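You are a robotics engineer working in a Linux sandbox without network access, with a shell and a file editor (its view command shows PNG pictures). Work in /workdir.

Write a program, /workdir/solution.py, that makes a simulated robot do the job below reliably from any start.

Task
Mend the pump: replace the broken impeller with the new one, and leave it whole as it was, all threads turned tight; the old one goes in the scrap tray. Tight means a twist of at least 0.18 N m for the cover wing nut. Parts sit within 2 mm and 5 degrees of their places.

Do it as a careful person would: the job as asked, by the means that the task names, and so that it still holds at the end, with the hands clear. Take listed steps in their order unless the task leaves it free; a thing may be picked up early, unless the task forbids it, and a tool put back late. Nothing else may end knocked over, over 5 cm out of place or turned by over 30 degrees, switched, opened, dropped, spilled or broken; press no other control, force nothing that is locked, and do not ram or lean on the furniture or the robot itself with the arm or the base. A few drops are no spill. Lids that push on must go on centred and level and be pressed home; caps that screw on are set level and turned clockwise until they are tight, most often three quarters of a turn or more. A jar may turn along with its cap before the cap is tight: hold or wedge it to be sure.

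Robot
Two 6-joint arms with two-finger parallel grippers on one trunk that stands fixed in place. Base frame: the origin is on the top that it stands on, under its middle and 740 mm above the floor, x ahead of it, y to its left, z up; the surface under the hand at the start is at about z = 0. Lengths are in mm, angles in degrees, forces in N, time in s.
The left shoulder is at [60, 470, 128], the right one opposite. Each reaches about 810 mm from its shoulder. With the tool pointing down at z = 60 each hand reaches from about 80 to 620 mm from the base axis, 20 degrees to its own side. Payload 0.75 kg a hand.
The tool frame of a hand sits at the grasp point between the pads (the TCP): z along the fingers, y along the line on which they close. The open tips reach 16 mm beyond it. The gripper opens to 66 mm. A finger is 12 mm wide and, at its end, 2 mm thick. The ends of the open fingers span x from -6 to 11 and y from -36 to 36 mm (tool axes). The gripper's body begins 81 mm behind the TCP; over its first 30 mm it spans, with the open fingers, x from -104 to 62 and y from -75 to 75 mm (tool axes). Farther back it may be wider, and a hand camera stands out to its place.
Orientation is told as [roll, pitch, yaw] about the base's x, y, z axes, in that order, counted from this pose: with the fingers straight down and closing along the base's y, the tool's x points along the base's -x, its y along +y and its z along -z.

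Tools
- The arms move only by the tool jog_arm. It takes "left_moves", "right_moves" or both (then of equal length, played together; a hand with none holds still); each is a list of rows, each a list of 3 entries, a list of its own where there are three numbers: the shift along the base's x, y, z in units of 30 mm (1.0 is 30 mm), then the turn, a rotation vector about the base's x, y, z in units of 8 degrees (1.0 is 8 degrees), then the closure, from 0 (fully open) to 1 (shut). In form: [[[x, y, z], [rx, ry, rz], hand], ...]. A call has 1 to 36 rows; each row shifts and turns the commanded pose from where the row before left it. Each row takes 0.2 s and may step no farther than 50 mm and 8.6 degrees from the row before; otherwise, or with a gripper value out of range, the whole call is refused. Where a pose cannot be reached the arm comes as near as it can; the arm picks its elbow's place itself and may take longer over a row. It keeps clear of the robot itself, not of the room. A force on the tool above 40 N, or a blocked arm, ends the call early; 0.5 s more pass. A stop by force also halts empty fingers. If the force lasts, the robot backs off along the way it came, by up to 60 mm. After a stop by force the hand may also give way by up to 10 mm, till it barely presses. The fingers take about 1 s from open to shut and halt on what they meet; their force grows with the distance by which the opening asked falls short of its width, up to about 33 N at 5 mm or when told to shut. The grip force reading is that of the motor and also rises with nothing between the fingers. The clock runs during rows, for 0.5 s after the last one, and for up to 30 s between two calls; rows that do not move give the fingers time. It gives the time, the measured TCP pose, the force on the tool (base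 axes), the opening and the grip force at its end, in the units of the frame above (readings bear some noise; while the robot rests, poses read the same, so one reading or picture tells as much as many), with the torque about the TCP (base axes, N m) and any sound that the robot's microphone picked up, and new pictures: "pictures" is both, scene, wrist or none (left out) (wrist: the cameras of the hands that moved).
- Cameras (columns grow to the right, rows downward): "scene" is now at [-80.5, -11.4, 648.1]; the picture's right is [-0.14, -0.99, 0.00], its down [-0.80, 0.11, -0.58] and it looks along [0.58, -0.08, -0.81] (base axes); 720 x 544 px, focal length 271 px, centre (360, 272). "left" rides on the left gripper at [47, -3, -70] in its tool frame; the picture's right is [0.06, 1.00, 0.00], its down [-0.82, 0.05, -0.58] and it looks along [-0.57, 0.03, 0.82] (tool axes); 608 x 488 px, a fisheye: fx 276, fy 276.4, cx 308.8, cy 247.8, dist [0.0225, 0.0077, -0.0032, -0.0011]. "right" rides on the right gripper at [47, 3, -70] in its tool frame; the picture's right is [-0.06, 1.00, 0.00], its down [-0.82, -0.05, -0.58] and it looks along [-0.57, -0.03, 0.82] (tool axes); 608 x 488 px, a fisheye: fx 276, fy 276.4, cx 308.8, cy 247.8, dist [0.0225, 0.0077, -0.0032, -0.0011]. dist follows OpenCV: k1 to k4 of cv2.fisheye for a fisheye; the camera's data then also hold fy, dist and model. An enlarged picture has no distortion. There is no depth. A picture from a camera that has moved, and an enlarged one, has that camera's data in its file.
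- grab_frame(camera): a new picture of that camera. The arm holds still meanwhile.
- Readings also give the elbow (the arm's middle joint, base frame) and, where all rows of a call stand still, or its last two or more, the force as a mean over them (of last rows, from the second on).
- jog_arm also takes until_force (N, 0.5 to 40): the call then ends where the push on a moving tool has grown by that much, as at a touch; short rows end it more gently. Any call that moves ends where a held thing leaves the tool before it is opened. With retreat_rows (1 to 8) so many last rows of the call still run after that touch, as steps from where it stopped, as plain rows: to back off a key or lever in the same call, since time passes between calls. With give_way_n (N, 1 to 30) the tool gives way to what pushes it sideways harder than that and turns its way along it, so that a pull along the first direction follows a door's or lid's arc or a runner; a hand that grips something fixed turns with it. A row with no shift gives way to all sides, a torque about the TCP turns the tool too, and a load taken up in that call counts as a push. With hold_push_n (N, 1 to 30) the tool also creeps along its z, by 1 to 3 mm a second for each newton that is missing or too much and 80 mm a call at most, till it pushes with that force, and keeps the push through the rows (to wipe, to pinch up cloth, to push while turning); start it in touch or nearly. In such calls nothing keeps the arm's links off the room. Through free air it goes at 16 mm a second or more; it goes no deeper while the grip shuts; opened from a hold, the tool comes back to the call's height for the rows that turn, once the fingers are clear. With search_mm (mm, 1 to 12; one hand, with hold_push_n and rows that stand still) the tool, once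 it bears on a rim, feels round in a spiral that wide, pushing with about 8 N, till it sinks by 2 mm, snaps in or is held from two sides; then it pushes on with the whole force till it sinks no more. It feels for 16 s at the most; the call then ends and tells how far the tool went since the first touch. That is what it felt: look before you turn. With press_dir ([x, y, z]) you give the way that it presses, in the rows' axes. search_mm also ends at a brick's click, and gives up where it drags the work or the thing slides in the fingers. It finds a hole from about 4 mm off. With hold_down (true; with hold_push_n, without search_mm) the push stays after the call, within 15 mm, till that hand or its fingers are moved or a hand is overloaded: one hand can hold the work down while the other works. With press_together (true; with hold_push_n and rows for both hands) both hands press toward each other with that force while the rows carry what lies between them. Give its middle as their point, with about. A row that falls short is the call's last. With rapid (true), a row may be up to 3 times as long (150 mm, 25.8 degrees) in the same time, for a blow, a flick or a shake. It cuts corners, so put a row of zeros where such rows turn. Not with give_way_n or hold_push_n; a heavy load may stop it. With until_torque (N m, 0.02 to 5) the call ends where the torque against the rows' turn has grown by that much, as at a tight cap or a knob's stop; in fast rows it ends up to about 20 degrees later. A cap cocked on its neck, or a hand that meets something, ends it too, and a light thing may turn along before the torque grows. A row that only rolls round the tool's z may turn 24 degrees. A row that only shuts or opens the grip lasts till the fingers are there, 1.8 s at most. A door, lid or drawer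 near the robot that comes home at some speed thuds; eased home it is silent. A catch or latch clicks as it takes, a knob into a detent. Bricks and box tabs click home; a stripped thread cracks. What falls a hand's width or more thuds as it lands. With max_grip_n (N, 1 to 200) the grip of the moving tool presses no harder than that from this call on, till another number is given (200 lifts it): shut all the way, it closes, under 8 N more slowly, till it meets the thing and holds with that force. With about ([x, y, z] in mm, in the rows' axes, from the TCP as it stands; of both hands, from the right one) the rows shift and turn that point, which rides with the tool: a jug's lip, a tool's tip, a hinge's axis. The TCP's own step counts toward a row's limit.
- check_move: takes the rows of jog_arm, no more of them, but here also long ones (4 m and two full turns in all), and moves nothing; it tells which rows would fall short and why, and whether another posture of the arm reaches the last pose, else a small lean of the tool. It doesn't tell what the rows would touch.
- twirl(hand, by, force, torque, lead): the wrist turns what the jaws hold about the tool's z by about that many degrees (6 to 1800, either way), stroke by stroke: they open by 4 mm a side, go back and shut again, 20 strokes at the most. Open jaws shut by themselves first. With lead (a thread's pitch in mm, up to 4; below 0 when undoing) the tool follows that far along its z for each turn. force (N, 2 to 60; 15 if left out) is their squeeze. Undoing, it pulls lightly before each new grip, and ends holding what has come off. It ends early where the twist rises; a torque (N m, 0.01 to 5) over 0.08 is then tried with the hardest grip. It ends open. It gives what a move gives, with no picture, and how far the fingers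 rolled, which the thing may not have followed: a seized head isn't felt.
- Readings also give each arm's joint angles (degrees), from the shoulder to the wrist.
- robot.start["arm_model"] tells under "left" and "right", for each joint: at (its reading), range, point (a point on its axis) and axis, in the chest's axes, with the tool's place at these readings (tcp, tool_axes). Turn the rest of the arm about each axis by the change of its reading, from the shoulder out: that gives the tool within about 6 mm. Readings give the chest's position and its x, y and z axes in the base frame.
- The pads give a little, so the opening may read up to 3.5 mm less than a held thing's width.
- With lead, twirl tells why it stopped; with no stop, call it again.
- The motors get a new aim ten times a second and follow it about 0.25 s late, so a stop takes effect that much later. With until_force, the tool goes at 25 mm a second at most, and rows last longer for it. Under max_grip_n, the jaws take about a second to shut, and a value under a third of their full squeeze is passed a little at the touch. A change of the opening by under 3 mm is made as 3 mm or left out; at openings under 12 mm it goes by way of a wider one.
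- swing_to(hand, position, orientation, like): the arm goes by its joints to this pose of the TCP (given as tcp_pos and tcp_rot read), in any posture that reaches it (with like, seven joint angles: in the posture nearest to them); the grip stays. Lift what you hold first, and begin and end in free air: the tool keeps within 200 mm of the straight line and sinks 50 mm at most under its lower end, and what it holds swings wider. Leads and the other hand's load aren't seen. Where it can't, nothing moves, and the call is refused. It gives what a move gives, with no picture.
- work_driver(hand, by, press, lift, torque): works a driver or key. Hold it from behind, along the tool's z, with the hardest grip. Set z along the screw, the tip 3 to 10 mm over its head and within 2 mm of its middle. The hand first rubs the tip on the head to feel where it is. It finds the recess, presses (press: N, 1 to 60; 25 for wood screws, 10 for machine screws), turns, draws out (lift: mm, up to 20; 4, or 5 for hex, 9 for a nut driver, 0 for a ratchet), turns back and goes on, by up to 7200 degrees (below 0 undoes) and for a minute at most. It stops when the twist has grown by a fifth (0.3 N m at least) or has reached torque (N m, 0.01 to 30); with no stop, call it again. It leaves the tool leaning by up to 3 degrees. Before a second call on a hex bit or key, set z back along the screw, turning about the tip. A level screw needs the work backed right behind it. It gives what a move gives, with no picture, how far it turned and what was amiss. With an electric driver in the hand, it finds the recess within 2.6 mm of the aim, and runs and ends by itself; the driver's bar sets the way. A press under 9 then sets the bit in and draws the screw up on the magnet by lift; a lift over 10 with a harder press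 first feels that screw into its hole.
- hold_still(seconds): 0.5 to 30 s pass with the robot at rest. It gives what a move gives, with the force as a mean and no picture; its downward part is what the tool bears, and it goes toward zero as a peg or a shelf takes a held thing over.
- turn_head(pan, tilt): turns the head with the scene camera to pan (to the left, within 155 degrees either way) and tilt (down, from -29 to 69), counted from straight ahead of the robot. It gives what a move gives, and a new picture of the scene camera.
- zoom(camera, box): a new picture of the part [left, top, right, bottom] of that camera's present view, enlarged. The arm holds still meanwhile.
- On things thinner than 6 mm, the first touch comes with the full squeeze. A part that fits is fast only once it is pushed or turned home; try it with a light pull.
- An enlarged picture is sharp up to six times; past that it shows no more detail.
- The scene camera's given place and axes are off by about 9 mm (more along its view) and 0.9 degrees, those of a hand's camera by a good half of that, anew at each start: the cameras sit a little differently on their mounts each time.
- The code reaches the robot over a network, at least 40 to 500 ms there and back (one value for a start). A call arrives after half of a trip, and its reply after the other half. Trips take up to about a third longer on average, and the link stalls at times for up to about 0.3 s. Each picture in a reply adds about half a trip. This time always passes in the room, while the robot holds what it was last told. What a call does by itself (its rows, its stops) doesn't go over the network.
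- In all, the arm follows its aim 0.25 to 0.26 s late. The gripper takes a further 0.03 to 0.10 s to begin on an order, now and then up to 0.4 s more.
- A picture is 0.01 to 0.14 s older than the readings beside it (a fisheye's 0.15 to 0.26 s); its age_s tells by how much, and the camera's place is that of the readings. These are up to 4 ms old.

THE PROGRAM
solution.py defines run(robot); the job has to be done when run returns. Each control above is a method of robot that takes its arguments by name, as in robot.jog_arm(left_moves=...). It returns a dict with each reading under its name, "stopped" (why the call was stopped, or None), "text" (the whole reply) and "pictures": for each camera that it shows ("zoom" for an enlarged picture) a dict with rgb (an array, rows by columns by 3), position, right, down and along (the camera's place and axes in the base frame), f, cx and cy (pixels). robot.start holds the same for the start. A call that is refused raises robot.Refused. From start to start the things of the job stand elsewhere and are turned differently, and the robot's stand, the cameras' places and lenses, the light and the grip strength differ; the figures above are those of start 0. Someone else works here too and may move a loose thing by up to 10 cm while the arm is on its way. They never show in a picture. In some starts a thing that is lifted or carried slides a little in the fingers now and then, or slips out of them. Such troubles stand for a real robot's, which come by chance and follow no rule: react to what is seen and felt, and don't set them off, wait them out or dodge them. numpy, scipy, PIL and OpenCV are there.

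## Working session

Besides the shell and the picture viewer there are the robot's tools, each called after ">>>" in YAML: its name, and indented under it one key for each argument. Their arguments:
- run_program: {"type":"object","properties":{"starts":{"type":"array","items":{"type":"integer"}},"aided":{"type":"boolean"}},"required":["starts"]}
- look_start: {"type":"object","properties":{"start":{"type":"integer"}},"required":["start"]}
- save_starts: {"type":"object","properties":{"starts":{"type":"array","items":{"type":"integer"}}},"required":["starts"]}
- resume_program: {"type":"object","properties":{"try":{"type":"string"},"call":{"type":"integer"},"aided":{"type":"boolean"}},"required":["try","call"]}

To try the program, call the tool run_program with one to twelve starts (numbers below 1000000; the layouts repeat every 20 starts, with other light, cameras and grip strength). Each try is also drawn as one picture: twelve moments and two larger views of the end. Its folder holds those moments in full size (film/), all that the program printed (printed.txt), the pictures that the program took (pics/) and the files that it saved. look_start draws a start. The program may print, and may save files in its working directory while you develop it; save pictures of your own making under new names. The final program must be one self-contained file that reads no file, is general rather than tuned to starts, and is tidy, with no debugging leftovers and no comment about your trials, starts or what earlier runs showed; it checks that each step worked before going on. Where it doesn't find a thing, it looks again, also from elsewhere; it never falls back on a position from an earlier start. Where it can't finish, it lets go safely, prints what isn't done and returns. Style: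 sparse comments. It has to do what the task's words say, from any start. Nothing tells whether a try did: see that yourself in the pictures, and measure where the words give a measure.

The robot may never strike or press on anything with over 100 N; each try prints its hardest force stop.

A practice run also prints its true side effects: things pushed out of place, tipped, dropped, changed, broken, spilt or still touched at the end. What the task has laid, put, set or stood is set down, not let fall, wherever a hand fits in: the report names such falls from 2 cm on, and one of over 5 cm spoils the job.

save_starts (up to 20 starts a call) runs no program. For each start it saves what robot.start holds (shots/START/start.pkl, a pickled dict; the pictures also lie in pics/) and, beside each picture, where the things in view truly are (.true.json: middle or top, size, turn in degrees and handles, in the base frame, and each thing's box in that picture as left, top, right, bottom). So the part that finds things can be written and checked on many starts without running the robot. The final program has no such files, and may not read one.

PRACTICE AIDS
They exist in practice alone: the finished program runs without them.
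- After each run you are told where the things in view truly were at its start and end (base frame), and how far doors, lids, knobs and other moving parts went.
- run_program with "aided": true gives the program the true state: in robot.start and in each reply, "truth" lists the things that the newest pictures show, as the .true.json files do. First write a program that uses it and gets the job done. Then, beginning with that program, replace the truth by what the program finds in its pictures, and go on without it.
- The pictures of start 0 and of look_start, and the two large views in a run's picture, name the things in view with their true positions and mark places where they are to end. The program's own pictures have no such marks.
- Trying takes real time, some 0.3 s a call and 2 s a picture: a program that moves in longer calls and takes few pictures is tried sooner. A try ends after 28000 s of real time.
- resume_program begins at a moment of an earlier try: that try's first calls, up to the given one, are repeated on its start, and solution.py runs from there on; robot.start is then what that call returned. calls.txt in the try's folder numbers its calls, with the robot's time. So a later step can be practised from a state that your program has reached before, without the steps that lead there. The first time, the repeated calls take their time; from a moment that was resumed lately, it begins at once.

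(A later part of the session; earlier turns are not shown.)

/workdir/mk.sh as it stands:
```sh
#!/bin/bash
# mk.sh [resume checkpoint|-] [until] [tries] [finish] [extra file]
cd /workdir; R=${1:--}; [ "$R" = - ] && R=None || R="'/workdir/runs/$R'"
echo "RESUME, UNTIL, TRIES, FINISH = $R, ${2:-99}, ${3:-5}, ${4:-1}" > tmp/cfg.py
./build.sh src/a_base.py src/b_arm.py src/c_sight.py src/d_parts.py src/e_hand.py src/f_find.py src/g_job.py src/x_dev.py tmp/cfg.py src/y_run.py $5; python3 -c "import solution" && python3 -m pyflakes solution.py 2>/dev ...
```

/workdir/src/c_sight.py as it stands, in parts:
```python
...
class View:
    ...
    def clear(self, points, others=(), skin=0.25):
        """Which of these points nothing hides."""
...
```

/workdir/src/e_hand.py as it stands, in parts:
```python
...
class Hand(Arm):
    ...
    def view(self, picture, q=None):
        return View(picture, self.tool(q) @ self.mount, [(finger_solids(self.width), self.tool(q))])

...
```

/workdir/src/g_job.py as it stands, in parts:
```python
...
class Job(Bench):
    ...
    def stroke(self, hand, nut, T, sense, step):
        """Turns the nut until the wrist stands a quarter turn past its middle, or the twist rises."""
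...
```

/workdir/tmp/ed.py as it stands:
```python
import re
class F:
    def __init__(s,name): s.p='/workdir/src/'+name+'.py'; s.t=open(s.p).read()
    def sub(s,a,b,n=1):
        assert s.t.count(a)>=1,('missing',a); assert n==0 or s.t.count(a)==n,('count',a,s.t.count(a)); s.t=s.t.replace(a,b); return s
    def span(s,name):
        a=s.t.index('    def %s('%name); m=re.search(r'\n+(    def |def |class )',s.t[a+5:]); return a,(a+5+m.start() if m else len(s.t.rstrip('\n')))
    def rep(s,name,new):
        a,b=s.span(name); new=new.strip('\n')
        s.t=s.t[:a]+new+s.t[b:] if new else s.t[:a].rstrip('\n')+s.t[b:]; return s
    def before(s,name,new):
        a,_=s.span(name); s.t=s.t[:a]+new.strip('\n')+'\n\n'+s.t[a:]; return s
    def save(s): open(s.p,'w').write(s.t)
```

```bash
cd /workdir; cat src/g_job.py
```

```text
from f_find import *

BEARING, TIGHT = 0.13, 0.34
FEELERS = ((0, 0), (1, 0), (-1, 0), (0, 1), (0, -1), (2, 0), (-2, 0), (0, 0))


class Job(Bench):
    def steps(self):
        outer = self.nuts + [self.cover, self.screen, self.cap]
        return ([('find the pump, the new impeller and the scrap tray', self.get_ready, None)]
                + [('take off the ' + part.name, self.take_off, part) for part in outer]
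                + [('put the broken impeller in the scrap tray', self.scrap, self.old)]
                + [('fit the ' + part.name, self.mount, part) for part in [self.new] + outer[::-1]])

    def get_ready(self, _):
        for hand in self.hands:
            hand.park()
        for thing in (self.pump, self.tray, self.new):
            self.need(thing)
        for hand in sorted(self.hands, key=lambda hand: -hand.distance(self.pump.T)):
            if not hand.calibrated:
                self.other(hand).park()
                hand.calibrate(self.pump.items(), self.pump.T, hand.circle(apply(self.pump.T, [0, 0, 110])))
            if not hand.calibrated:
                self.pump.lost = True
                raise Failed('the %s camera does not make out the pump' % hand.side)

    def hover(self, hand, part, T, yaw=None):
        self.other(hand).park()
        hand.opening = part.opening
        spec = hand.spec_for(T, part.grasp, part.period if yaw is None else 1, yaw)
        hand.travel(above(spec, max(part.height - part.tip + 14, 168 - spec[2] if T[2, 3] > 50 else 30)))

    def grip(self, hand, part, T, yaw=None):
        goal = hand.spec_for(T, part.grasp, part.period if yaw is None else 1, yaw)
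        over = above(goal, part.height - part.tip + (12 if part is self.old else 5))
        hand.move(over)
        hand.settle(over, within=(1.5, 3, 1.5, 3))
        hand.glide(goal)
        if hand.spec()[2] > goal[2] + 3.5:
            raise Failed('the fingers do not get down to the ' + part.name)
        hand.settle(goal, within=(0.7, 1.1, 1, 2), tries=5)
        hand.ease()
        hand.jaws(0)
        note('grip', part.name, hand.width, hand.spec() - goal, hand.trims)
        if abs(hand.width - part.width) > 3:
            raise Failed('the fingers missed the ' + part.name)
        hand.part, hand.grasp = part, inv(hand.tool()) @ T

    def release(self, hand):
        part, hand.part = hand.part, None
        hand.ease()
        T, here = hand.tool() @ hand.grasp, hand.spec()
        hand.jaws(part.opening)
        hand.move(above(here, max(part.height - part.tip + 14, 164 - here[2] if T[2, 3] > 50 else 30)))
        return T

    def take_off(self, part):
        if part.local is not None:
            able = self.able_hands(part, self.seat(part))
            self.detach(next((hand for hand in able if self.free_spot(part, [hand]) is not None), able[0]), part)
        for hand in self.hands:
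            if hand.part is part:
                self.lay(hand, self.free_spot(part, [hand]))
        self.need(part)

    def detach(self, hand, part):
        {Nut: self.unscrew, Cap: self.pull_cap}.get(type(part), self.lift_out)(hand, part)

    def lift_out(self, hand, part):
        self.hover(hand, part, self.seat(part))
        self.grip(hand, part, self.sight_pump(hand) @ part.local)
        if hand.rise(part.entry + 4) > 8:
            raise Failed('the %s sticks' % part.name)
        part.local = None

    def pick(self, hand, part):
        for _ in range(3):
            self.hover(hand, part, part.T, self.stance(hand, part, part.T, hand.bearing(part.T[:3, 3])))
            T = self.sight_part(hand, part, part.T, 24)
            if T is None:
                part.lost = True
                raise Failed('the %s is not where it was' % part.name)
            moved, part.T = norm(T[:2, 3] - part.T[:2, 3]), levelled(T, part.tip)
            if moved < 8:
                break
        self.grip(hand, part, part.T, self.stance(hand, part, part.T, hand.spec()[5]))
        hand.rise(15)

    def lay(self, hand, p):
        part = hand.part
        if p is None:
            raise Failed('there is no free place for the ' + part.name)
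        self.other(hand).park()
        hand.travel(above(hand.spec_for(pose(p), hand.grasp, 1), 45))
        self.sight_held(hand)
        goal = hand.spec_for(pose(p), hand.grasp, 1)
        hand.move(above(goal, 8))
        hand.settle(above(goal, 8), within=(3, 1.5, 1.2, 5))
        hand.glide(above(goal, -2))
        note('lay', part.name, hand.spec() - goal)
        if hand.spec()[2] > goal[2] + 5.5:
            raise Failed('something lies under the ' + part.name)
        part.T = upright(np.r_[self.release(hand)[:2, 3], p[2]], heading(tool_pose(goal) @ hand.grasp))
        T = self.sight_part(hand, part, part.T, 10)
        part.T, part.lost = part.T if T is None else levelled(T), T is None

    def fetch(self, hand, part):
        """Gets the part into this hand, by way of the other one and the table if need be."""
        other = self.other(hand)
        if part not in (hand.part, other.part):
            self.pick(other if hand.distance(self.need(part)) > 565 else hand, part)
        if other.part is part:
            self.lay(other, self.free_spot(part, self.hands))
            self.need(part)
            self.pick(hand, part)

    def scrap(self, part):
        hand = min(self.hands, key=lambda hand: hand.distance(self.need(self.tray)))
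        if part.local is not None:
            self.lift_out(self.hand_for(part, self.tray.T), part)
        if not self.in_tray(part):
            self.fetch(hand, part)
            self.other(hand).park()
            hand.travel(above(hand.spec_for(self.tray.T, hand.grasp, 1), 130))
            view = hand.look()
            view.blinds.append((part.shape, hand.tool() @ hand.grasp))
            found = scan(view, self.tray.items(), self.tray.T, [8, 8, 2, 0.5, 0.5, 5], 24, (0, -6, 6))
            keep('tray', view, T=found.T, quality=found.quality)
            note('tray', round(found.quality, 2), gap(found.T, self.tray.T))
            if found.quality < GOOD or not self.tray.has_its_colour(view, found.T):
                self.tray.lost = True
                raise Failed('the scrap tray is not where it was')
            self.tray.T = levelled(found.T)
            self.lay(hand, apply(self.tray.T, [0, 0, 4]))
        if not self.in_tray(part):
            raise Failed('the broken impeller is not in the scrap tray')

    def in_tray(self, part):
        if any(hand.part is part for hand in self.hands):
            return False
        return np.abs(apply(inv(self.tray.T), self.need(part)[:3, 3])[:2]).max() < 42

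    def brace(self, hand):
        """Lays the shut fingers across the housing's rim, clear of the studs, and presses the pump down."""
        centre, out, best = self.pump.T[:3, 3], rz(hand.bearing(self.pump.T[:3, 3])), -np.inf
        for side in np.arange(-32, 33, 4.0):
            p = centre + out @ [-np.sqrt(41 ** 2 - side ** 2), side, 105]
            studs = (apply(self.pump.T, [[60, 0, 0], [-60, 0, 0]]) - p) @ out
            room = min(abs(across) if along < 10 else 99 for along, across, _ in studs)
            merit = min(room, 22) - abs(side) / 200 - np.abs(apply(inv(self.pump.T), p)[:2] / (80, 60)).max()
            if merit > best:
                best, spot = merit, p
        contact = (11.5, 0, 4)
        far, near, down = (hand.flat_joints(spot + d, contact) for d in (out @ [-60, 0, 70], [0, 0, 18], [0, 0, -2]))
        hand.jaws(0)
        hand.venture(far)
        hand.venture(near)
        if norm(apply(hand.tool(), contact) - spot - [0, 0, 18]) > 7:
            raise Failed('the holding hand does not get over the rim')
        hand.venture(down)
        for force in (8, 15, 20, 24):
            hand.bear(-force, tip=contact)
            note('brace', force, apply(hand.tool(), contact) - spot, hand.force)
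            if norm(hand.force) > 25:
                break
        if abs(apply(hand.tool(), contact)[2] - spot[2]) > 6:
            raise Failed('the holding hand is not on the rim')

    def pull_cap(self, hand, cap):
        holder = self.other(hand)
        yaw = holder.bearing(self.pump.T[:3, 3])
        yaw = hand.bearing(self.pump.T[:3, 3]) + np.clip(wrap(yaw - hand.bearing(self.pump.T[:3, 3])), -155, 155)
        self.hover(hand, cap, self.seat(cap), yaw)
        self.sight_pump(hand)
        self.brace(holder)
        self.grip(hand, cap, self.sight_pump(hand) @ cap.local, yaw)
        start = hand.spec()
        for force in range(9, 38, 4):
            hand.bear(force)
            note('pull', force, hand.spec() - start, hand.force, hand.width, holder.force, holder.tool()[2, 3])
            if hand.spec()[2] > start[2] + 9:
                break
        hand.move(above(start, 58))
        if not self.sight_held(hand):
            raise Failed('the red cap has not come off')
        cap.local = None
        holder.park()

    def stroke_yaw(self, hand, T, sense):
        """Where the tool has to stand for a long stroke with the wings between the fingers."""
        start = hand.bearing(T[:3, 3]) - 70 * sense
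        return start + wrap(heading(T) - start, 180)

    def sight_nut(self, hand, nut, T):
        """Finds a nut on its stud; the pump is taken to have moved along with it."""
        seen = self.sight_part(hand, nut, T, 6, (1.5, 1.5, 1, 0.3, 0.3, 10))
        if seen is None:
            raise Failed('the wing nut is not to be seen on its stud')
        seen = levelled(seen, 5)
        self.pump.T = pose((seen[:3, 3] - apply(self.pump.T, nut.seat[:3, 3])) * [1, 1, 0]) @ self.pump.T
        self.note_nut(nut, seen)
        return seen

    def regrip(self, hand, nut, T, sense):
        hand.jaws(nut.opening)
        hand.roll(self.stroke_yaw(hand, T, sense) - hand.spec()[5])
        T, yaw = self.sight_nut(hand, nut, T), hand.spec()[5]
        yaw += wrap(heading(T) - yaw, 180)
        yaw += 180 * sense * (abs(yaw - hand.bearing(T[:3, 3])) > 165)
        hand.settle(hand.spec_for(nut.off_the_cover(T), nut.grasp, 1, yaw), within=(0.8, 1.1, 1.3, 2.5), tries=6)
        hand.ease()
        hand.jaws(0)
        return T

    def wind(self, hand, yaw, step, force=0.0):
        """Turns the tool to this yaw in steps; tells whether the twist has risen on the way."""
        for _ in range(int(abs(yaw - hand.spec()[5]) / step) + 1):
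            hand.bear(force, np.clip(yaw - hand.spec()[5], -step, step))
            if abs(hand.moment[2]) > BEARING:
                return True
        return False

    def stroke(self, hand, nut, T, sense, step):
        """Turns the nut until the wrist stands a quarter turn past its middle, or the twist rises."""
        start = hand.spec()
        bears = self.wind(hand, hand.bearing(start) + 90 * sense, step)
        turned = hand.spec()[5] - start[5]
        note('stroke', round(turned), hand.width, (hand.spec() - start)[:5], hand.moment[2], hand.trims, 'z', T[2, 3] - 110)
        T = T @ upright((0, 0, turned / 360), wrap(hand.spec()[5] - heading(T), 180))
        self.note_nut(nut, T)
        return T, bears

    def comes_free(self, hand):
        """Pulls more lightly than would tip the pump, and on for as long as the tool follows."""
        start = hand.spec()
        while hand.spec()[2] < start[2] + 10:
            share = hand.bear(6.5)
            note('tug', share, hand.spec() - start, hand.force)
            if share < 0.3 or hand.force[2] < -11:
                if hand.spec()[2] > start[2] + 1.5:
                    hand.bear(-2)
                hand.ease()
                return False
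        return True

    def reach_nut(self, hand, nut, sense):
        self.hover(hand, nut, self.seat(nut), self.stroke_yaw(hand, self.seat(nut), sense))
        T = self.sight_nut(hand, nut, self.sight_pump(hand) @ nut.local)
        self.grip(hand, nut, nut.off_the_cover(T), self.stroke_yaw(hand, T, sense))
        hand.part = None
        return T

    def note_nut(self, nut, T):
        nut.local = upright((nut.seat[0, 3], 0, T[2, 3]), heading(T) - heading(self.pump.T))

    def unscrew(self, hand, nut):
        T = self.reach_nut(hand, nut, 1)
        for _ in range(20):
            T, _ = self.stroke(hand, nut, T, 1, 270 if T[2, 3] < nut.level + 5.5 else 65)
            if T[2, 3] > nut.level + 5.2 and self.comes_free(hand):
                hand.part, hand.grasp, nut.local = nut, nut.grasp, None
                return
            T = self.regrip(hand, nut, T, 1)
        raise Failed('the wing nut does not come off')

    def approaches(self, hand, part, yaw=None):
        """Brings the held part down onto its guide, each time a little elsewhere; yields the tool's spec at the seat."""
        period = 1 if isinstance(part, Nut) else part.period
        clear = max(part.entry, 118 - part.level) + 10
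        self.other(hand).park()
        spec = above(hand.spec_for(self.seat(part), hand.grasp, period, yaw), clear + 6)
        hand.travel(spec + np.r_[rz(spec[5])[:2, 0] * min(8 + 0.7 * part.radius, 32), 0, 0, 0, 0])
        if not self.sight_held(hand):
            raise Failed('the %s lies askew in the fingers' % part.name)
        seat = self.sight_pump(hand) @ part.seat
        if isinstance(part, Nut):
            seat = self.sight_stud(hand, seat)
        hand.move(above(hand.spec_for(seat, hand.grasp, period, yaw), clear))
        for dx, dy in FEELERS:
            goal = hand.spec_for(pose(rz(spec[5]) @ [1.1 * dx, 1.1 * dy, 0]) @ seat, hand.grasp, period, yaw)
            over = above(goal, part.entry + 2.5)
            if hand.spec()[2] < over[2]:
                hand.rise(over[2] + 1 - hand.spec()[2])
            else:
                hand.glide(above(over, 1))
            miss = hand.settle(over, hand.grasp[:3, 3], (0.35, 0.9, 0.7, 0.45 if part is self.cover else 2))
            hand.glide(above(goal, part.entry - part.bite))
            note('approach', part.name, (dx, dy), round(miss, 2), hand.trims, gap(hand.tool() @ hand.grasp, tool_pose(goal) @ hand.grasp), hand.force)
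            keep('touch', hand.peer(apply(seat, [0, 0, 10]), 1.1 * part.radius + 12), tool=hand.tool(), grasp=hand.grasp, seat=seat)
            yield goal
        raise Failed('the %s does not go on' % part.name)

    def sight_stud(self, hand, seat):
        T = seat @ up(-Nut.level)
        view = hand.peer(apply(T, [0, 0, 116]), 15)
        view.blinds.append((hand.part.shape, hand.tool() @ hand.grasp))
        cover = [(self.cover.shape, self.pump.T @ self.cover.local)]
        found = fit([view], [(self.pump.stud, pose())], T, [1, 1] + [0.01] * 4, (1.2, 0.8, 0.5, 0.4), cover)
        keep('stud', view, T=found.T, quality=found.quality)
        note('stud', round(found.quality, 2), gap(found.T, T))
        return (found.T if found.quality > GOOD else T) @ up(Nut.level)

    def mount(self, part):
        if part.local is not None:
            hand = self.hand_for(part, self.seat(part))
            if isinstance(part, Nut):
                return self.tighten(hand, part, self.reach_nut(hand, part, -1))
            self.hover(hand, part, self.seat(part))
            if self.sits(hand, part):
                return None
            self.detach(hand, part)
        holding = [hand for hand in self.hands if hand.part is part]
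        hand = self.hand_for(part, holding[0].tool() if holding else self.need(part))
        self.fetch(hand, part)
        return {Nut: self.screw_on, Cap: self.press_cap}.get(type(part), self.slide_on)(hand, part)

    def push(self, hand, height, forces):
        """Presses harder and harder until the tool has come down to this height."""
        for force in forces:
            if hand.spec()[2] < height:
                break
            hand.bear(-force)
            note('push', force, round(hand.spec()[2] - height, 2), hand.force, hand.width, hand.spec())
        return hand.spec()[2] < height

    def slide_on(self, hand, part):
        for goal in self.approaches(hand, part):
            if self.push(hand, goal[2] + part.entry - 2.8, (3, 6)):
                hand.glide(above(goal, -0.5))
                note('down', hand.spec() - goal, hand.force)
                if self.push(hand, goal[2] + 1.5, (5, 9, 13)):
                    break
        self.confirm(hand, part)

    def press_cap(self, hand, cap):
        for goal in self.approaches(hand, cap):
            if self.push(hand, goal[2] + 4.5, (4, 8)) and self.snap_home(hand):
                break
        self.confirm(hand, cap)

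    def snap_home(self, hand):
        self.link.heard = ''
        for force in range(10, 35, 4):
            hand.bear(-force)
            note('press', force, hand.spec(), hand.force, hand.width)
            if 'snap' in self.link.heard or 'click' in self.link.heard:
                return True
        hand.ease()
        return not self.comes_free(hand)

    def confirm(self, hand, part):
        part.local = inv(self.pump.T) @ self.release(hand)
        if not self.sits(hand, part):
            raise Failed('the %s does not sit in its place' % part.name)

    def sits(self, hand, part):
        pump = self.sight_pump(hand)
        T = self.sight_part(hand, part, pump @ part.local, 4, (2, 2, 1.5, 1.5, 1.5, 5))
        if T is None:
            raise Failed('the %s is not to be seen in its place' % part.name)
        part.local = inv(pump) @ T
        note('seated', part.name, gap(part.local, part.seat), wrap(heading(part.local), part.period))
        off, turned = gap(part.local, part.seat), part is not self.new and abs(wrap(heading(part.local), part.period)) > 4.5
        if norm(off[:2]) > 1.8 or not -4 < off[2] < 1.7 or lean(part.local) > 3 or turned:
            return False
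        part.local = part.seat @ spun(heading(part.local))
        return True

    def screw_on(self, hand, nut):
        middle = hand.bearing(self.seat(nut)[:3, 3])
        for goal in self.approaches(hand, nut, middle + 160):
            hand.bear(-3.5)
            note('rests', hand.spec() - goal)
            cocked = self.wind(hand, middle - 160, 55, -3.5)
            note('started', cocked, hand.spec() - goal, hand.force, hand.moment)
            if cocked:
                hand.roll(middle + 160 - hand.spec()[5])
            if not self.comes_free(hand):
                break
        hand.part, T = None, hand.tool() @ hand.grasp
        self.note_nut(nut, T)
        self.tighten(hand, nut, self.regrip(hand, nut, levelled(T, 5), -1))

    def tighten(self, hand, nut, T):
        for _ in range(20):
            height = T[2, 3] - nut.level
            T, bears = self.stroke(hand, nut, T, -1, 18 if height < 1.4 else 270 if height < 5.5 else 65)
            if bears and self.pull_tight(hand):
                break
            T = self.regrip(hand, nut, T, -1)
        else:
            raise Failed('the wing nut does not get tight')
        hand.roll(3)
        hand.jaws(nut.opening)
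        hand.move(above(hand.spec(), 35))
        self.sight_nut(hand, nut, T)
        rise = nut.local[2, 3] - self.sight_pump(hand)[2, 3] - nut.level
        note('tight', rise, heading(nut.local))
        if rise > 1.8:
            raise Failed('the wing nut is not down on the cover')

    def pull_tight(self, hand):
        """Turns on in small steps while the twist shows that the nut bears on the cover."""
        twists = [hand.moment[2]]
        while abs(hand.q[5]) < 160 and len(twists) < 20 and (len(twists) < 3 or max(twists[-2:]) > BEARING):
            hand.roll(-6)
            twists.append(hand.moment[2])
            if min(twists[-2:]) > TIGHT - 0.05 and twists[-1] > TIGHT:
                note('twists', np.array(twists), hand.width)
                return True
        note('twists short', np.array(twists), hand.width)
        hand.ease()
        return False

    def recover(self):
        """After a mishap: notes what has been dropped, lets go of what is fixed, and comes clear."""
        for hand in sorted(self.hands, key=lambda hand: bool(hand.way_back)):
            part = hand.part
            if part and part.local is None and hand.width < part.width - 5:
                part.T, part.lost, hand.part = upright(hand.tool()[:3, 3] * [1, 1, 0]), True, None
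            elif part and part.local is not None:
                hand.part = None
            if hand.way_back:
                hand.park()
            elif hand.spec()[2] < 170:
                hand.ease()
                if not hand.part and hand.opening == 0:
                    hand.jaws(hand.width + 14)
                hand.rise(175 - hand.spec()[2])

    def persist(self, step, part, tries=5):
        for attempt in range(tries):
            try:
                if attempt:
                    self.recover()
                step(part)
                return True
            except (Failed, self.link.robot.Refused) as why:
                print('Trouble:', why)
                note('TROUBLE', why)
        return False

    def finish(self, _):
        for hand in self.hands:
            if hand.part:
                self.lay(hand, self.free_spot(hand.part, [hand]))
            hand.park()


def run(robot):
    job = Job(robot)
    steps = job.steps()
    while steps and job.persist(*steps[0][1:]):
        del steps[0]
    if steps:
        job.persist(lambda _: job.recover(), None, 2)
        print('Not done: ' + '; '.join(text for text, _, _ in steps))
    job.persist(job.finish, None, 3)
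```

```bash
cd /workdir; cat src/x_dev.py src/y_run.py build.sh lg; nproc; free -g
```

```text
import pickle, os, time
np.set_printoptions(suppress=True, linewidth=200, precision=2)
DEV = dict(n=0, t=0.0, views=[], truth=None)


def note(*a):
    with open('log.txt', 'a') as f:
        print('[%d %.0f]' % (DEV['n'], DEV['t']), *a, file=f)


class Spy:
    def __init__(self, robot, start=None):
        self._robot, self.start = robot, start or robot.start

    def __getstate__(self):
        return {'start': self.start}

    def __getattr__(self, name):
        if name.startswith('_'):
        thing = getattr(self._robot, name)
        if name == 'Refused':
            return thing

        def call(**k):
            DEV['n'] += 1
            r = thing(**k)
            DEV['t'] = r.get('t', DEV['t'])
            DEV['last'] = r
            if r.get('truth'):
                DEV['truth'] = r['truth']
            if r.get('stopped'):
                note('STOPPED', name, r['stopped'])
            for line in r.get('text', '').split('\n'):
                if line and 'stops so far' not in line and 'joints allow' not in line and 'of its own' not in line and not line.startswith(('t:', 'left_', 'right_', 'chest', 'head', 'taken', 'stopped')):
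                    note('TEXT', line[:200], r.get('heard'))
            return r
        return call


def keep(tag, view, **extra):
    os.makedirs('views', exist_ok=True)
    d = dict(view.__dict__)
    d.pop('image'), d.pop('_maps')
    d['blinds'] = [(s.__dict__, T) for s, T in d['blinds']]
    d['rgb'] = cv2.imencode('.jpg', d['rgb'], [cv2.IMWRITE_JPEG_QUALITY, 96])[1]
    pickle.dump((d, extra, DEV['truth']), open('views/%04d_%s.pkl' % (DEV['n'], tag), 'wb'))
    return view


class _P(pickle.Pickler):
    def persistent_id(self, o):
        if isinstance(o, type) and globals().get(o.__name__) is o and o.__module__ == Spy.__module__:
            return o.__name__


class _U(pickle.Unpickler):
    def persistent_load(self, name):
        return globals()[name]


def checkpoint(tag, state):
    _P(open('ck_%s.pkl' % tag, 'wb'), 2).dump((DEV['n'], state))
    note('CHECKPOINT', tag)


def restore(path):
    DEV['n'], state = _U(open(path, 'rb')).load()
    return state


def run(robot):
    t0 = time.time()
    if RESUME:
        job, k = restore(RESUME); job.link.robot._robot = robot
        for h in job.hands: h.read(robot.start)
    else:
        job, k = Job(Spy(robot)), 0
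    steps = job.steps(); bad = None
    for k in range(k, min(len(steps), UNTIL)):
        note('STEP', k, steps[k][0], 'wall %.0f' % (time.time() - t0))
        if not job.persist(*steps[k][1:], tries=TRIES):
            bad = steps[k][0]; break
        checkpoint('%02d' % (k + 1), (job, k + 1))
    if bad: print('Not done:', bad)
    if FINISH:
        if bad: job.persist(lambda _: job.recover(), None, 2)
        job.persist(job.finish, None, 3)
    note('END wall %.0f' % (time.time() - t0))
#!/bin/bash
# usage: build.sh files... -> solution.py
cat "$@" | grep -v '^from [a-z0-9_]* import \*' > /workdir/solution.py
#!/bin/bash
# lg run [from step] [to step] [exclude regex]
f=$(ls /workdir/runs/$1*/log.txt | head -1)
grep -v "joints allow\|of its own\|CHECKPOINT" $f | awk -v a=${2:-0} -v b=${3:-99} '/ STEP /{s=$4} s>=a&&s<=b' | grep -Ev "${4:-xxxx}" | sed -E 's/([0-9]\.[0-9]{2})[0-9]+/\1/g; s/ +/ /g; s/\[ /[/g; s/ \]/]/g' | cut -c1-170
2
               total        used        free      shared  buff/cache   available
Mem:               3           0           3           0           0           3
Swap:              0           0           0
```

```bash
cd /workdir; cat > tmp/p1.py <<'E'
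import sys; sys.path.insert(0,'/workdir/tmp')
from ed import F
F('g_job').sub("T, _ = self.stroke(hand, nut, T, 1, 270 if T[2, 3] < nut.level + 5.5 else 65)","T, _ = self.stroke(hand, nut, T, 1, 65)").sub("""            height = T[2, 3] - nut.level
            T, bears = self.stroke(hand, nut, T, -1, 18 if height < 1.4 else 270 if height < 5.5 else 65)""","""            T, bears = self.stroke(hand, nut, T, -1, 18 if T[2, 3] < nut.level + 1.4 else 65)""").save()
E
python3 tmp/p1.py; ./mk.sh - 99 3 1
```

```text
(no output)
```

>>> run_program:
  starts: [5,6]

```text
start 5: the program ran to its end; ended at 561 s after 427 calls; force stops 0; side effects: none; picture: runs/034_start5/film.png
truly, at the start (base frame, mm): drain pump middle [347.0, 42.0, 59.0], turned -97.0 degrees; new impeller middle [395.0, -167.0, 16.0], turned -93.0 degrees; pump cover middle [338.0, 43.0, 125.0], turned -97.0 degrees; cover wing nut middle [345.0, 103.0, 120.0], turned -97.0 degrees; cover wing nut middle [331.0, -16.0, 120.0], turned -97.0 degrees; scrap tray top [340.0, 240.0, 4.0], turned -104.0 degrees; scrap tray middle [340.0, 240.0, 18.0], turned -104.0 degrees; blue parts tray middle [348.0, -215.0, 8.0], turned -93.0 degrees; drain pump leaflet middle [591.0, 1.0, 133.0], turned -90.0 degrees; yellow t-shirt middle [436.0, 487.0, 34.0], its own corners (two of the hem, then the upper outer ends) [[437.0, 418.0, 2.0], [437.0, 474.0, 1.0], [530.0, 515.0, 1.0], [355.0, 428.0, 5.0]], the middle of its top edge [442.0, 578.0, 2.0], 21% lying open
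truly, at the end (base frame, mm): drain pump middle [347.0, 40.0, 59.0], turned -96.0 degrees; new impeller middle [395.0, -167.0, 16.0], turned -93.0 degrees; lint screen middle [223.0, 312.0, 12.0], turned -45.0 degrees; pump cover middle [172.0, 176.0, 20.0], turned -161.0 degrees; shaft cap middle [130.0, 59.0, 7.0], turned 121.0 degrees; cover wing nut middle [41.0, 159.0, 10.0], turned -96.0 degrees; cover wing nut middle [182.0, -189.0, 10.0], turned -115.0 degrees; broken impeller middle [55.0, 242.0, 12.0], turned -128.0 degrees; scrap tray top [340.0, 240.0, 4.0], turned -104.0 degrees; scrap tray middle [340.0, 240.0, 18.0], turned -104.0 degrees; blue parts tray middle [348.0, -215.0, 8.0], turned -93.0 degrees; yellow t-shirt middle [436.0, 487.0, 34.0], its own corners (two of the hem, then the upper outer ends) [[437.0, 418.0, 2.0], [437.0, 474.0, 1.0], [530.0, 515.0, 1.0], [355.0, 428.0, 5.0]], the middle of its top edge [442.0, 578.0, 2.0], 21% lying open
Trouble: the scrap tray is not where it was
Trouble: the scrap tray is not where it was
Trouble: the scrap tray is not where it was
Not done: put the broken impeller in the scrap tray

start 6: the program ran to its end; ended at 1275 s after 883 calls; force stops 0; side effects: none; picture: runs/034_start6/film.png
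truly, at the start (base frame, mm): drain pump middle [334.0, -55.0, 59.0], turned -109.0 degrees; new impeller middle [325.0, -250.0, 16.0], turned -90.0 degrees; pump cover middle [325.0, -52.0, 125.0], turned -109.0 degrees; cover wing nut middle [345.0, 4.0, 120.0], turned -109.0 degrees; cover wing nut middle [306.0, -109.0, 120.0], turned -109.0 degrees; scrap tray top [308.0, 183.0, 4.0], turned -119.0 degrees; scrap tray middle [308.0, 183.0, 18.0], turned -119.0 degrees; blue parts tray middle [280.0, -300.0, 8.0], turned -90.0 degrees; drain pump leaflet middle [545.0, -89.0, 133.0], turned -88.0 degrees; yellow t-shirt middle [387.0, 436.0, 34.0], its own corners (two of the hem, then the upper outer ends) [[387.0, 367.0, 2.0], [387.0, 424.0, 1.0], [480.0, 465.0, 1.0], [305.0, 377.0, 5.0]], the middle of its top edge [392.0, 527.0, 2.0], 21% lying open
truly, at the end (base frame, mm): drain pump middle [335.0, -52.0, 59.0], turned -109.0 degrees; pump cover middle [326.0, -49.0, 125.0], turned -110.0 degrees; cover wing nut middle [346.0, 8.0, 120.0], turned 84.0 degrees; cover wing nut middle [307.0, -106.0, 120.0], turned 19.0 degrees; broken impeller middle [308.0, 182.0, 16.0], turned -63.0 degrees; scrap tray top [308.0, 183.0, 4.0], turned -119.0 degrees; blue parts tray middle [280.0, -300.0, 8.0], turned -90.0 degrees; yellow t-shirt middle [387.0, 436.0, 34.0], its own corners (two of the hem, then the upper outer ends) [[387.0, 367.0, 2.0], [387.0, 424.0, 1.0], [480.0, 465.0, 1.0], [305.0, 377.0, 5.0]], the middle of its top edge [392.0, 527.0, 2.0], 21% lying open; scrap tray middle [308.0, 183.0, 18.0], turned -119.0 degrees; drain pump leaflet middle [545.0, -89.0, 133.0], turned -88.0 degrees
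```

```bash
cd /workdir; ./lg 034_start5 6 6 "trim|settled|part wing| cal "; echo; ./lg 034_start6 10 12 "trim|settled|part wing|examine| cal "; grep -h "TROUBLE\|STEP\|END" runs/034_start6/log.txt
```

```text
[384 503] STEP 6 put the broken impeller in the scrap tray wall 958
[386 507] pump 0.77 [-0.08 0.26 0.43 -0.09 -0.11 -0.24]
[392 513] grip broken impeller 16.7 [0.5 0.43 0.64 0.1 0.03 -0.11] 0
[397 520] tray 0.93 [0.57 -5.59 0.2 -0.08 -0.13 -0.03]
[397 520] TROUBLE the scrap tray is not where it was
[403 526] examine scrap tray [358.64 264.34 2.] 0.67 [353.17 261.35 8.17] 77 True
[405 532] tray 0.9 [0.58 -6.17 -0.05 -0.09 -0.06 -0.34]
[405 532] TROUBLE the scrap tray is not where it was
[411 538] examine scrap tray [358.64 264.34 2.] 0.67 [353.16 261.34 8.18] 77 True
[413 543] tray 0.93 [0.39 -6.19 0.04 -0.1 0.04 -0.34]
[413 543] TROUBLE the scrap tray is not where it was
[419 551] held broken impeller 0.87 [-0.67 0.69 -0.49 0.11 -0.47 0.01] width 16.6
[422 554] lay broken impeller [-0.09 -0.71 -0.16 -0.1 -0.22 -0.09]
[426 557] part broken impeller 0.76 [-0.24 -0.66 1.53 -0.31 -0.04 3.17]
[427 561] END wall 1052

[553 799] STEP 10 fit the cover wall 1329
[555 805] part cover 0.86 [0.06 0.03 0.52 -0.2 0. -0.06]
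[561 812] grip cover 31.0 [-0.1 0.03 0.23 0.19 0.08 0.23] 0
[565 820] held cover 0.73 [0.34 0.2 -0.04 0.22 0.33 0.03] width 31.0
[566 820] pump 0.83 [0.62 -0.37 0.23 -0.04 -0.24 0.05]
[580 835] approach cover (0, 0) 1.12 9 [-0.25 0.75 8.88 0.03 0.08 0.01] [9.3 14.8 2.]
[583 837] down [0.11 0.32 2.96 0.33 -0.05 -0.04] [2.3 5. 1.5]
[584 838] push 5 -2.0 [-0.4 -1.5 8.9] 31.0 [337.82 -44.86 140.44 0.06 -0.4 -18.96]
[588 842] pump 0.8 [-0.38 0.22 -0.46 -0.11 -0.42 0.04]
[589 842] part cover 0.85 [-0.12 0.25 -0.48 0.18 -0.31 0.12]
[589 842] seated cover [-0.92 0.44 -0.62 -0.07 -0.06 0.06] 0.06
[589 842] STEP 11 fit the wing nut wall 1387
[599 856] grip wing nut 14.5 [-0.32 1.05 1.04 0.33 -0.2 0.01] 2
[603 863] held wing nut 0.92 [-0.01 0.67 -0.14 -0.01 -0.58 -0.15] width 14.5
[604 863] pump 0.75 [0.51 -1.87 0.31 0.09 -0.51 -0.15]
[605 863] stud 0.88 [0.96 0.6 0. 0. 0. 0.]
[612 872] approach wing nut (0, 0) 0.73 2 [0.52 0.3 7.16 0.22 -0.06 0.01] [0.6 0.9 3.]
[614 873] rests [0.17 -0.17 5.69 0.05 -0.06 -0.01]
[620 883] started False [0.65 -0.38 4.56 0.03 -0.23 -319.64] [-2. -3.2 8.7] [0.13 -0.16 0.11]
[621 884] tug 0.05 [-0.04 0.33 0.41 0.02 -0.1 -0.31] [-1.3 -0.4 -14.6]
[631 898] stroke -111 14.5 [0.11 -0.31 -0.2 -0.18 -0.13] 0.06 2 z 5.55
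[640 912] stroke -180 14.5 [-0.17 0.09 -0.47 -0.15 -0.13] 0.05 1 z 5.25
[649 926] stroke -181 14.5 [-1.67 0.55 -0.46 0.03 0.28] 0.05 1 z 4.81
[658 940] stroke -180 14.5 [-0.64 0.14 -0.4 0.02 0.13] 0.05 1 z 4.10
[667 954] stroke -180 14.5 [-0.67 0.28 -0.55 0.04 0.12] 0.07 1 z 3.85
[676 968] stroke -180 14.5 [-1.01 0.34 -0.4 0.05 0.22] 0.05 1 z 3.10
[684 981] stroke -180 14.5 [0.33 -0.67 -0.48 -0.14 -0.02] 0.03 0 z 2.82
[692 994] stroke -180 14.5 [-0.42 0.31 -0.4 0.09 0.18] 0.05 0 z 2.21
[702 1009] stroke -181 14.5 [1.02 -0.95 -0.45 -0.14 0.01] 0.04 2 z 1.73
[718 1030] stroke -180 14.5 [-0.23 0.14 -0.33 0.02 -0.08] 0.08 0 z 1.21
[732 1049] stroke -142 13.4 [-0.34 -0.02 -0.07 0.03 0.05] 0.21 1 z 0.83
[735 1052] twists [0.21 0.23 0.34 0.43] 13.6
[740 1055] pump 0.77 [0.58 -0.29 -0.58 -0.02 -0.43 -0.72]
[740 1055] tight 0.51 -50.39
[740 1055] STEP 12 fit the wing nut wall 1816
[749 1072] grip wing nut 14.5 [0.64 -0.08 -0.45 0.01 -0.19 -0.32] 0
[753 1079] held wing nut 0.97 [-0.26 0.68 -0.37 -0.25 -0.78 0.12] width 14.5
[754 1079] pump 0.8 [0.37 -0.26 1. 0.08 -0.25 -0.34]
[755 1079] stud 0.9 [-0.05 -0.18 0. -0. -0. -0.]
[767 1094] approach wing nut (0, 0) 1.3 7 [0.11 0.26 8.24 0.02 -0.3 0.01] [11.3 -17.6 3.3]
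[769 1095] rests [-0.32 0.73 6.23 0.23 -0.26 0.]
[775 1105] started False [-0.5 0.76 4.72 -0.17 -0.51 -319.89] [3.7 -7.3 14.5] [0.15 0.05 0.09]
[776 1106] tug 0.04 [-0.51 -0.58 0.46 -0.08 0.02 -0.18] [7.4 -11.6 -4.8]
[785 1120] stroke -112 14.5 [-1.01 0.13 -0.13 0.1 0.22] 0.05 1 z 6.10
[795 1135] stroke -180 14.5 [0.21 0.13 -0.39 -0.08 0.17] 0.05 2 z 6.08
[804 1149] stroke -180 14.5 [-0.58 0.38 -0.12 -0.03 0.2] 0.06 1 z 5.47
[812 1162] stroke -180 14.5 [-0.85 -0.15 -0.5 -0.06 0.23] 0.06 0 z 5.15
[820 1176] stroke -180 14.5 [-0.4 -0.21 -0.56 -0.08 0.22] 0.06 0 z 4.31
[828 1190] stroke -180 14.5 [0.34 0.29 -0.41 -0.04 0.09] 0.07 0 z 3.76
[836 1203] stroke -180 14.5 [-0.63 -0.35 -0.4 -0.05 0.11] 0.07 0 z 3.34
[844 1217] stroke -180 14.5 [-0.38 -0.18 -0.4 -0.13 0.16] 0.02 0 z 2.85
[852 1230] stroke -180 14.5 [-0.09 0.68 -0.36 -0.03 0.21] 0.01 0 z 2.44
[861 1244] stroke -180 14.5 [-0.75 0.18 -0.48 -0.04 0.28] 0.06 1 z 1.99
[874 1262] stroke -141 13.4 [-0.19 0.32 -0.19 -0.17 -0.12] 0.23 0 z 1.34
[877 1265] twists [0.23 0.29 0.32 0.43] 13.6
[882 1269] pump 0.83 [-0.19 0.42 0.52 -0.01 -0.19 -0.16]
[882 1269] tight 0.22 -166.78
[883 1275] END wall 2126
[0 0] STEP 0 find the pump, the new impeller and the scrap tray wall 0
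[43 79] STEP 1 take off the wing nut wall 111
[192 309] STEP 2 take off the wing nut wall 529
[329 513] STEP 3 take off the cover wall 951
[353 542] STEP 4 take off the lint screen wall 992
[373 568] STEP 5 take off the red cap wall 1022
[407 614] STEP 6 put the broken impeller in the scrap tray wall 1099
[454 680] STEP 7 fit the new impeller wall 1179
[490 724] STEP 8 fit the red cap wall 1240
[523 763] STEP 9 fit the lint screen wall 1289
[553 799] STEP 10 fit the cover wall 1329
[589 842] STEP 11 fit the wing nut wall 1387
[740 1055] STEP 12 fit the wing nut wall 1816
[883 1275] END wall 2126
```

View /workdir/runs/034_start5/film.png

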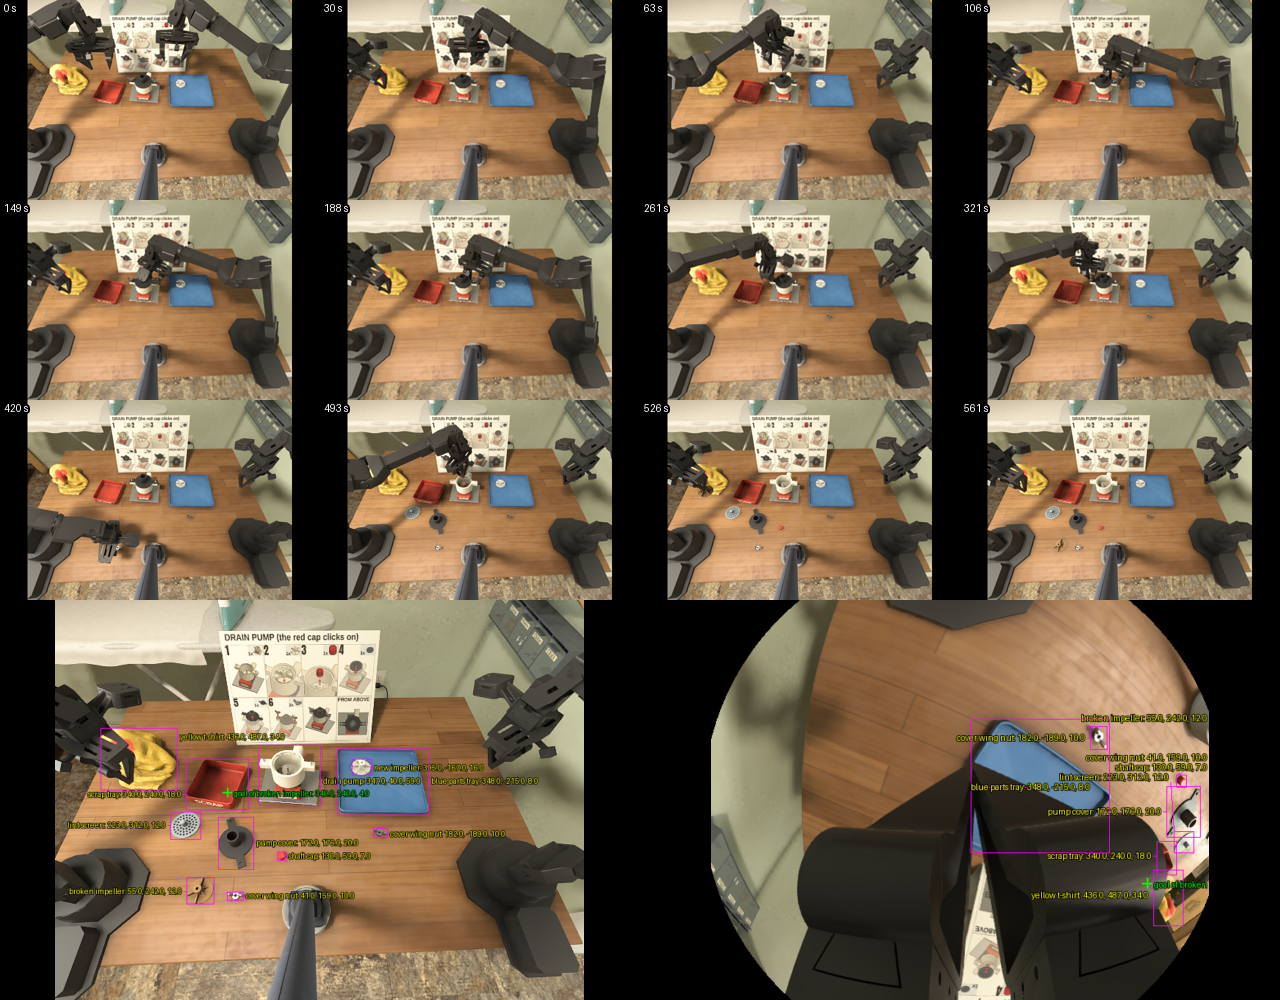

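```bash
cd /workdir; cat > tmp/p1.py <<'E'
import sys; sys.path.insert(0,'/workdir/tmp')
from ed import F
F('d_parts').sub("""        return self.redness[0] < np.median(colour[:, 0] - colour[:, 1]) < self.redness[1]""",
"""        redness = (colour[:, 0] - colour[:, 1])[view.clear(points)]
        return len(redness) < 10 or self.redness[0] < np.median(redness) < self.redness[1]""").save()
E
python3 tmp/p1.py; cat tmp/c1.py | head -60; ls runs/034_start5/views | grep tray
```

```text
import sys,time;sys.path.insert(0,'src');sys.path.insert(0,'.')
from dev import *
import solution as S
from solution import *
S.keep=lambda tag,view,**k:None;S.note=print
class R:
    def __init__(s,k): s.start=pickle.load(open('shots/%d/start.pkl'%k,'rb'))
def load(run,k,side):
    j=Job(R(k));h=j.hands[side=='right'];out=[]
    for p in sorted(glob.glob('runs/%s/pics/*_%s.png'%(run,side)))[1:9]:
        pic=loadpic(p);T=camera_pose(pic)@inv(h.given_mount);sp=tool_spec(T,h.bearing(T[:3,3]));q=h.solve(sp);out.append((q,pic))
    return j,h,out
if __name__=='__main__':
  for run,k,p,yaw in (('022_start5',5,None,-97),):
    v=views(run,'examine')[0];T=v.extra['T'];m=np.array([0,0,87.]);pump=upright(v.on_plane(v.project(apply(T,m)),87)-m,heading(T));print(pump[:3,3])
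    for side in ('left','right'):
        j,h,shots=load(run,k,side);h.find_fingers([s[1] for s in shots]);items=j.pump.items();ims=[]
        for q,pic in shots:
            view=View(pic,h.tool(q)@h.mount,[(finger_solids(66),h.tool(q))]);res=[]
            for name,f in (('slide',lambda:slide(view,items,pump,76,5)),('sweep',lambda:sweep(view,items,[pump],48,5))):
                t=time.time();st=f();t1=time.time()
                fs=[fit([view],items,T,[30,30,30,6,6,6],(6,4,3,2,1.2,.8,.5)) for T in st];b=max(fs,key=lambda f:f.quality)
                b2=fit([view],items,b.T,[30,30,30,6,6,6],(6,4,3,2,1.2,.8,.5))
                res.append('%s %s -> %.2f %s %.1f %.1f'%(name,np.round([f.quality for f in fs],2),b2.quality,gap(b2.T@up(100),pump@up(100)).round(),t1-t,time.time()-t1))
            print(side,*res);ims.append(draw(view,carried(items,b2.T)))
        sheet(ims,'tmp/a_%s.jpg'%side,4,450)
0397_tray.pkl
0405_tray.pkl
0413_tray.pkl
```

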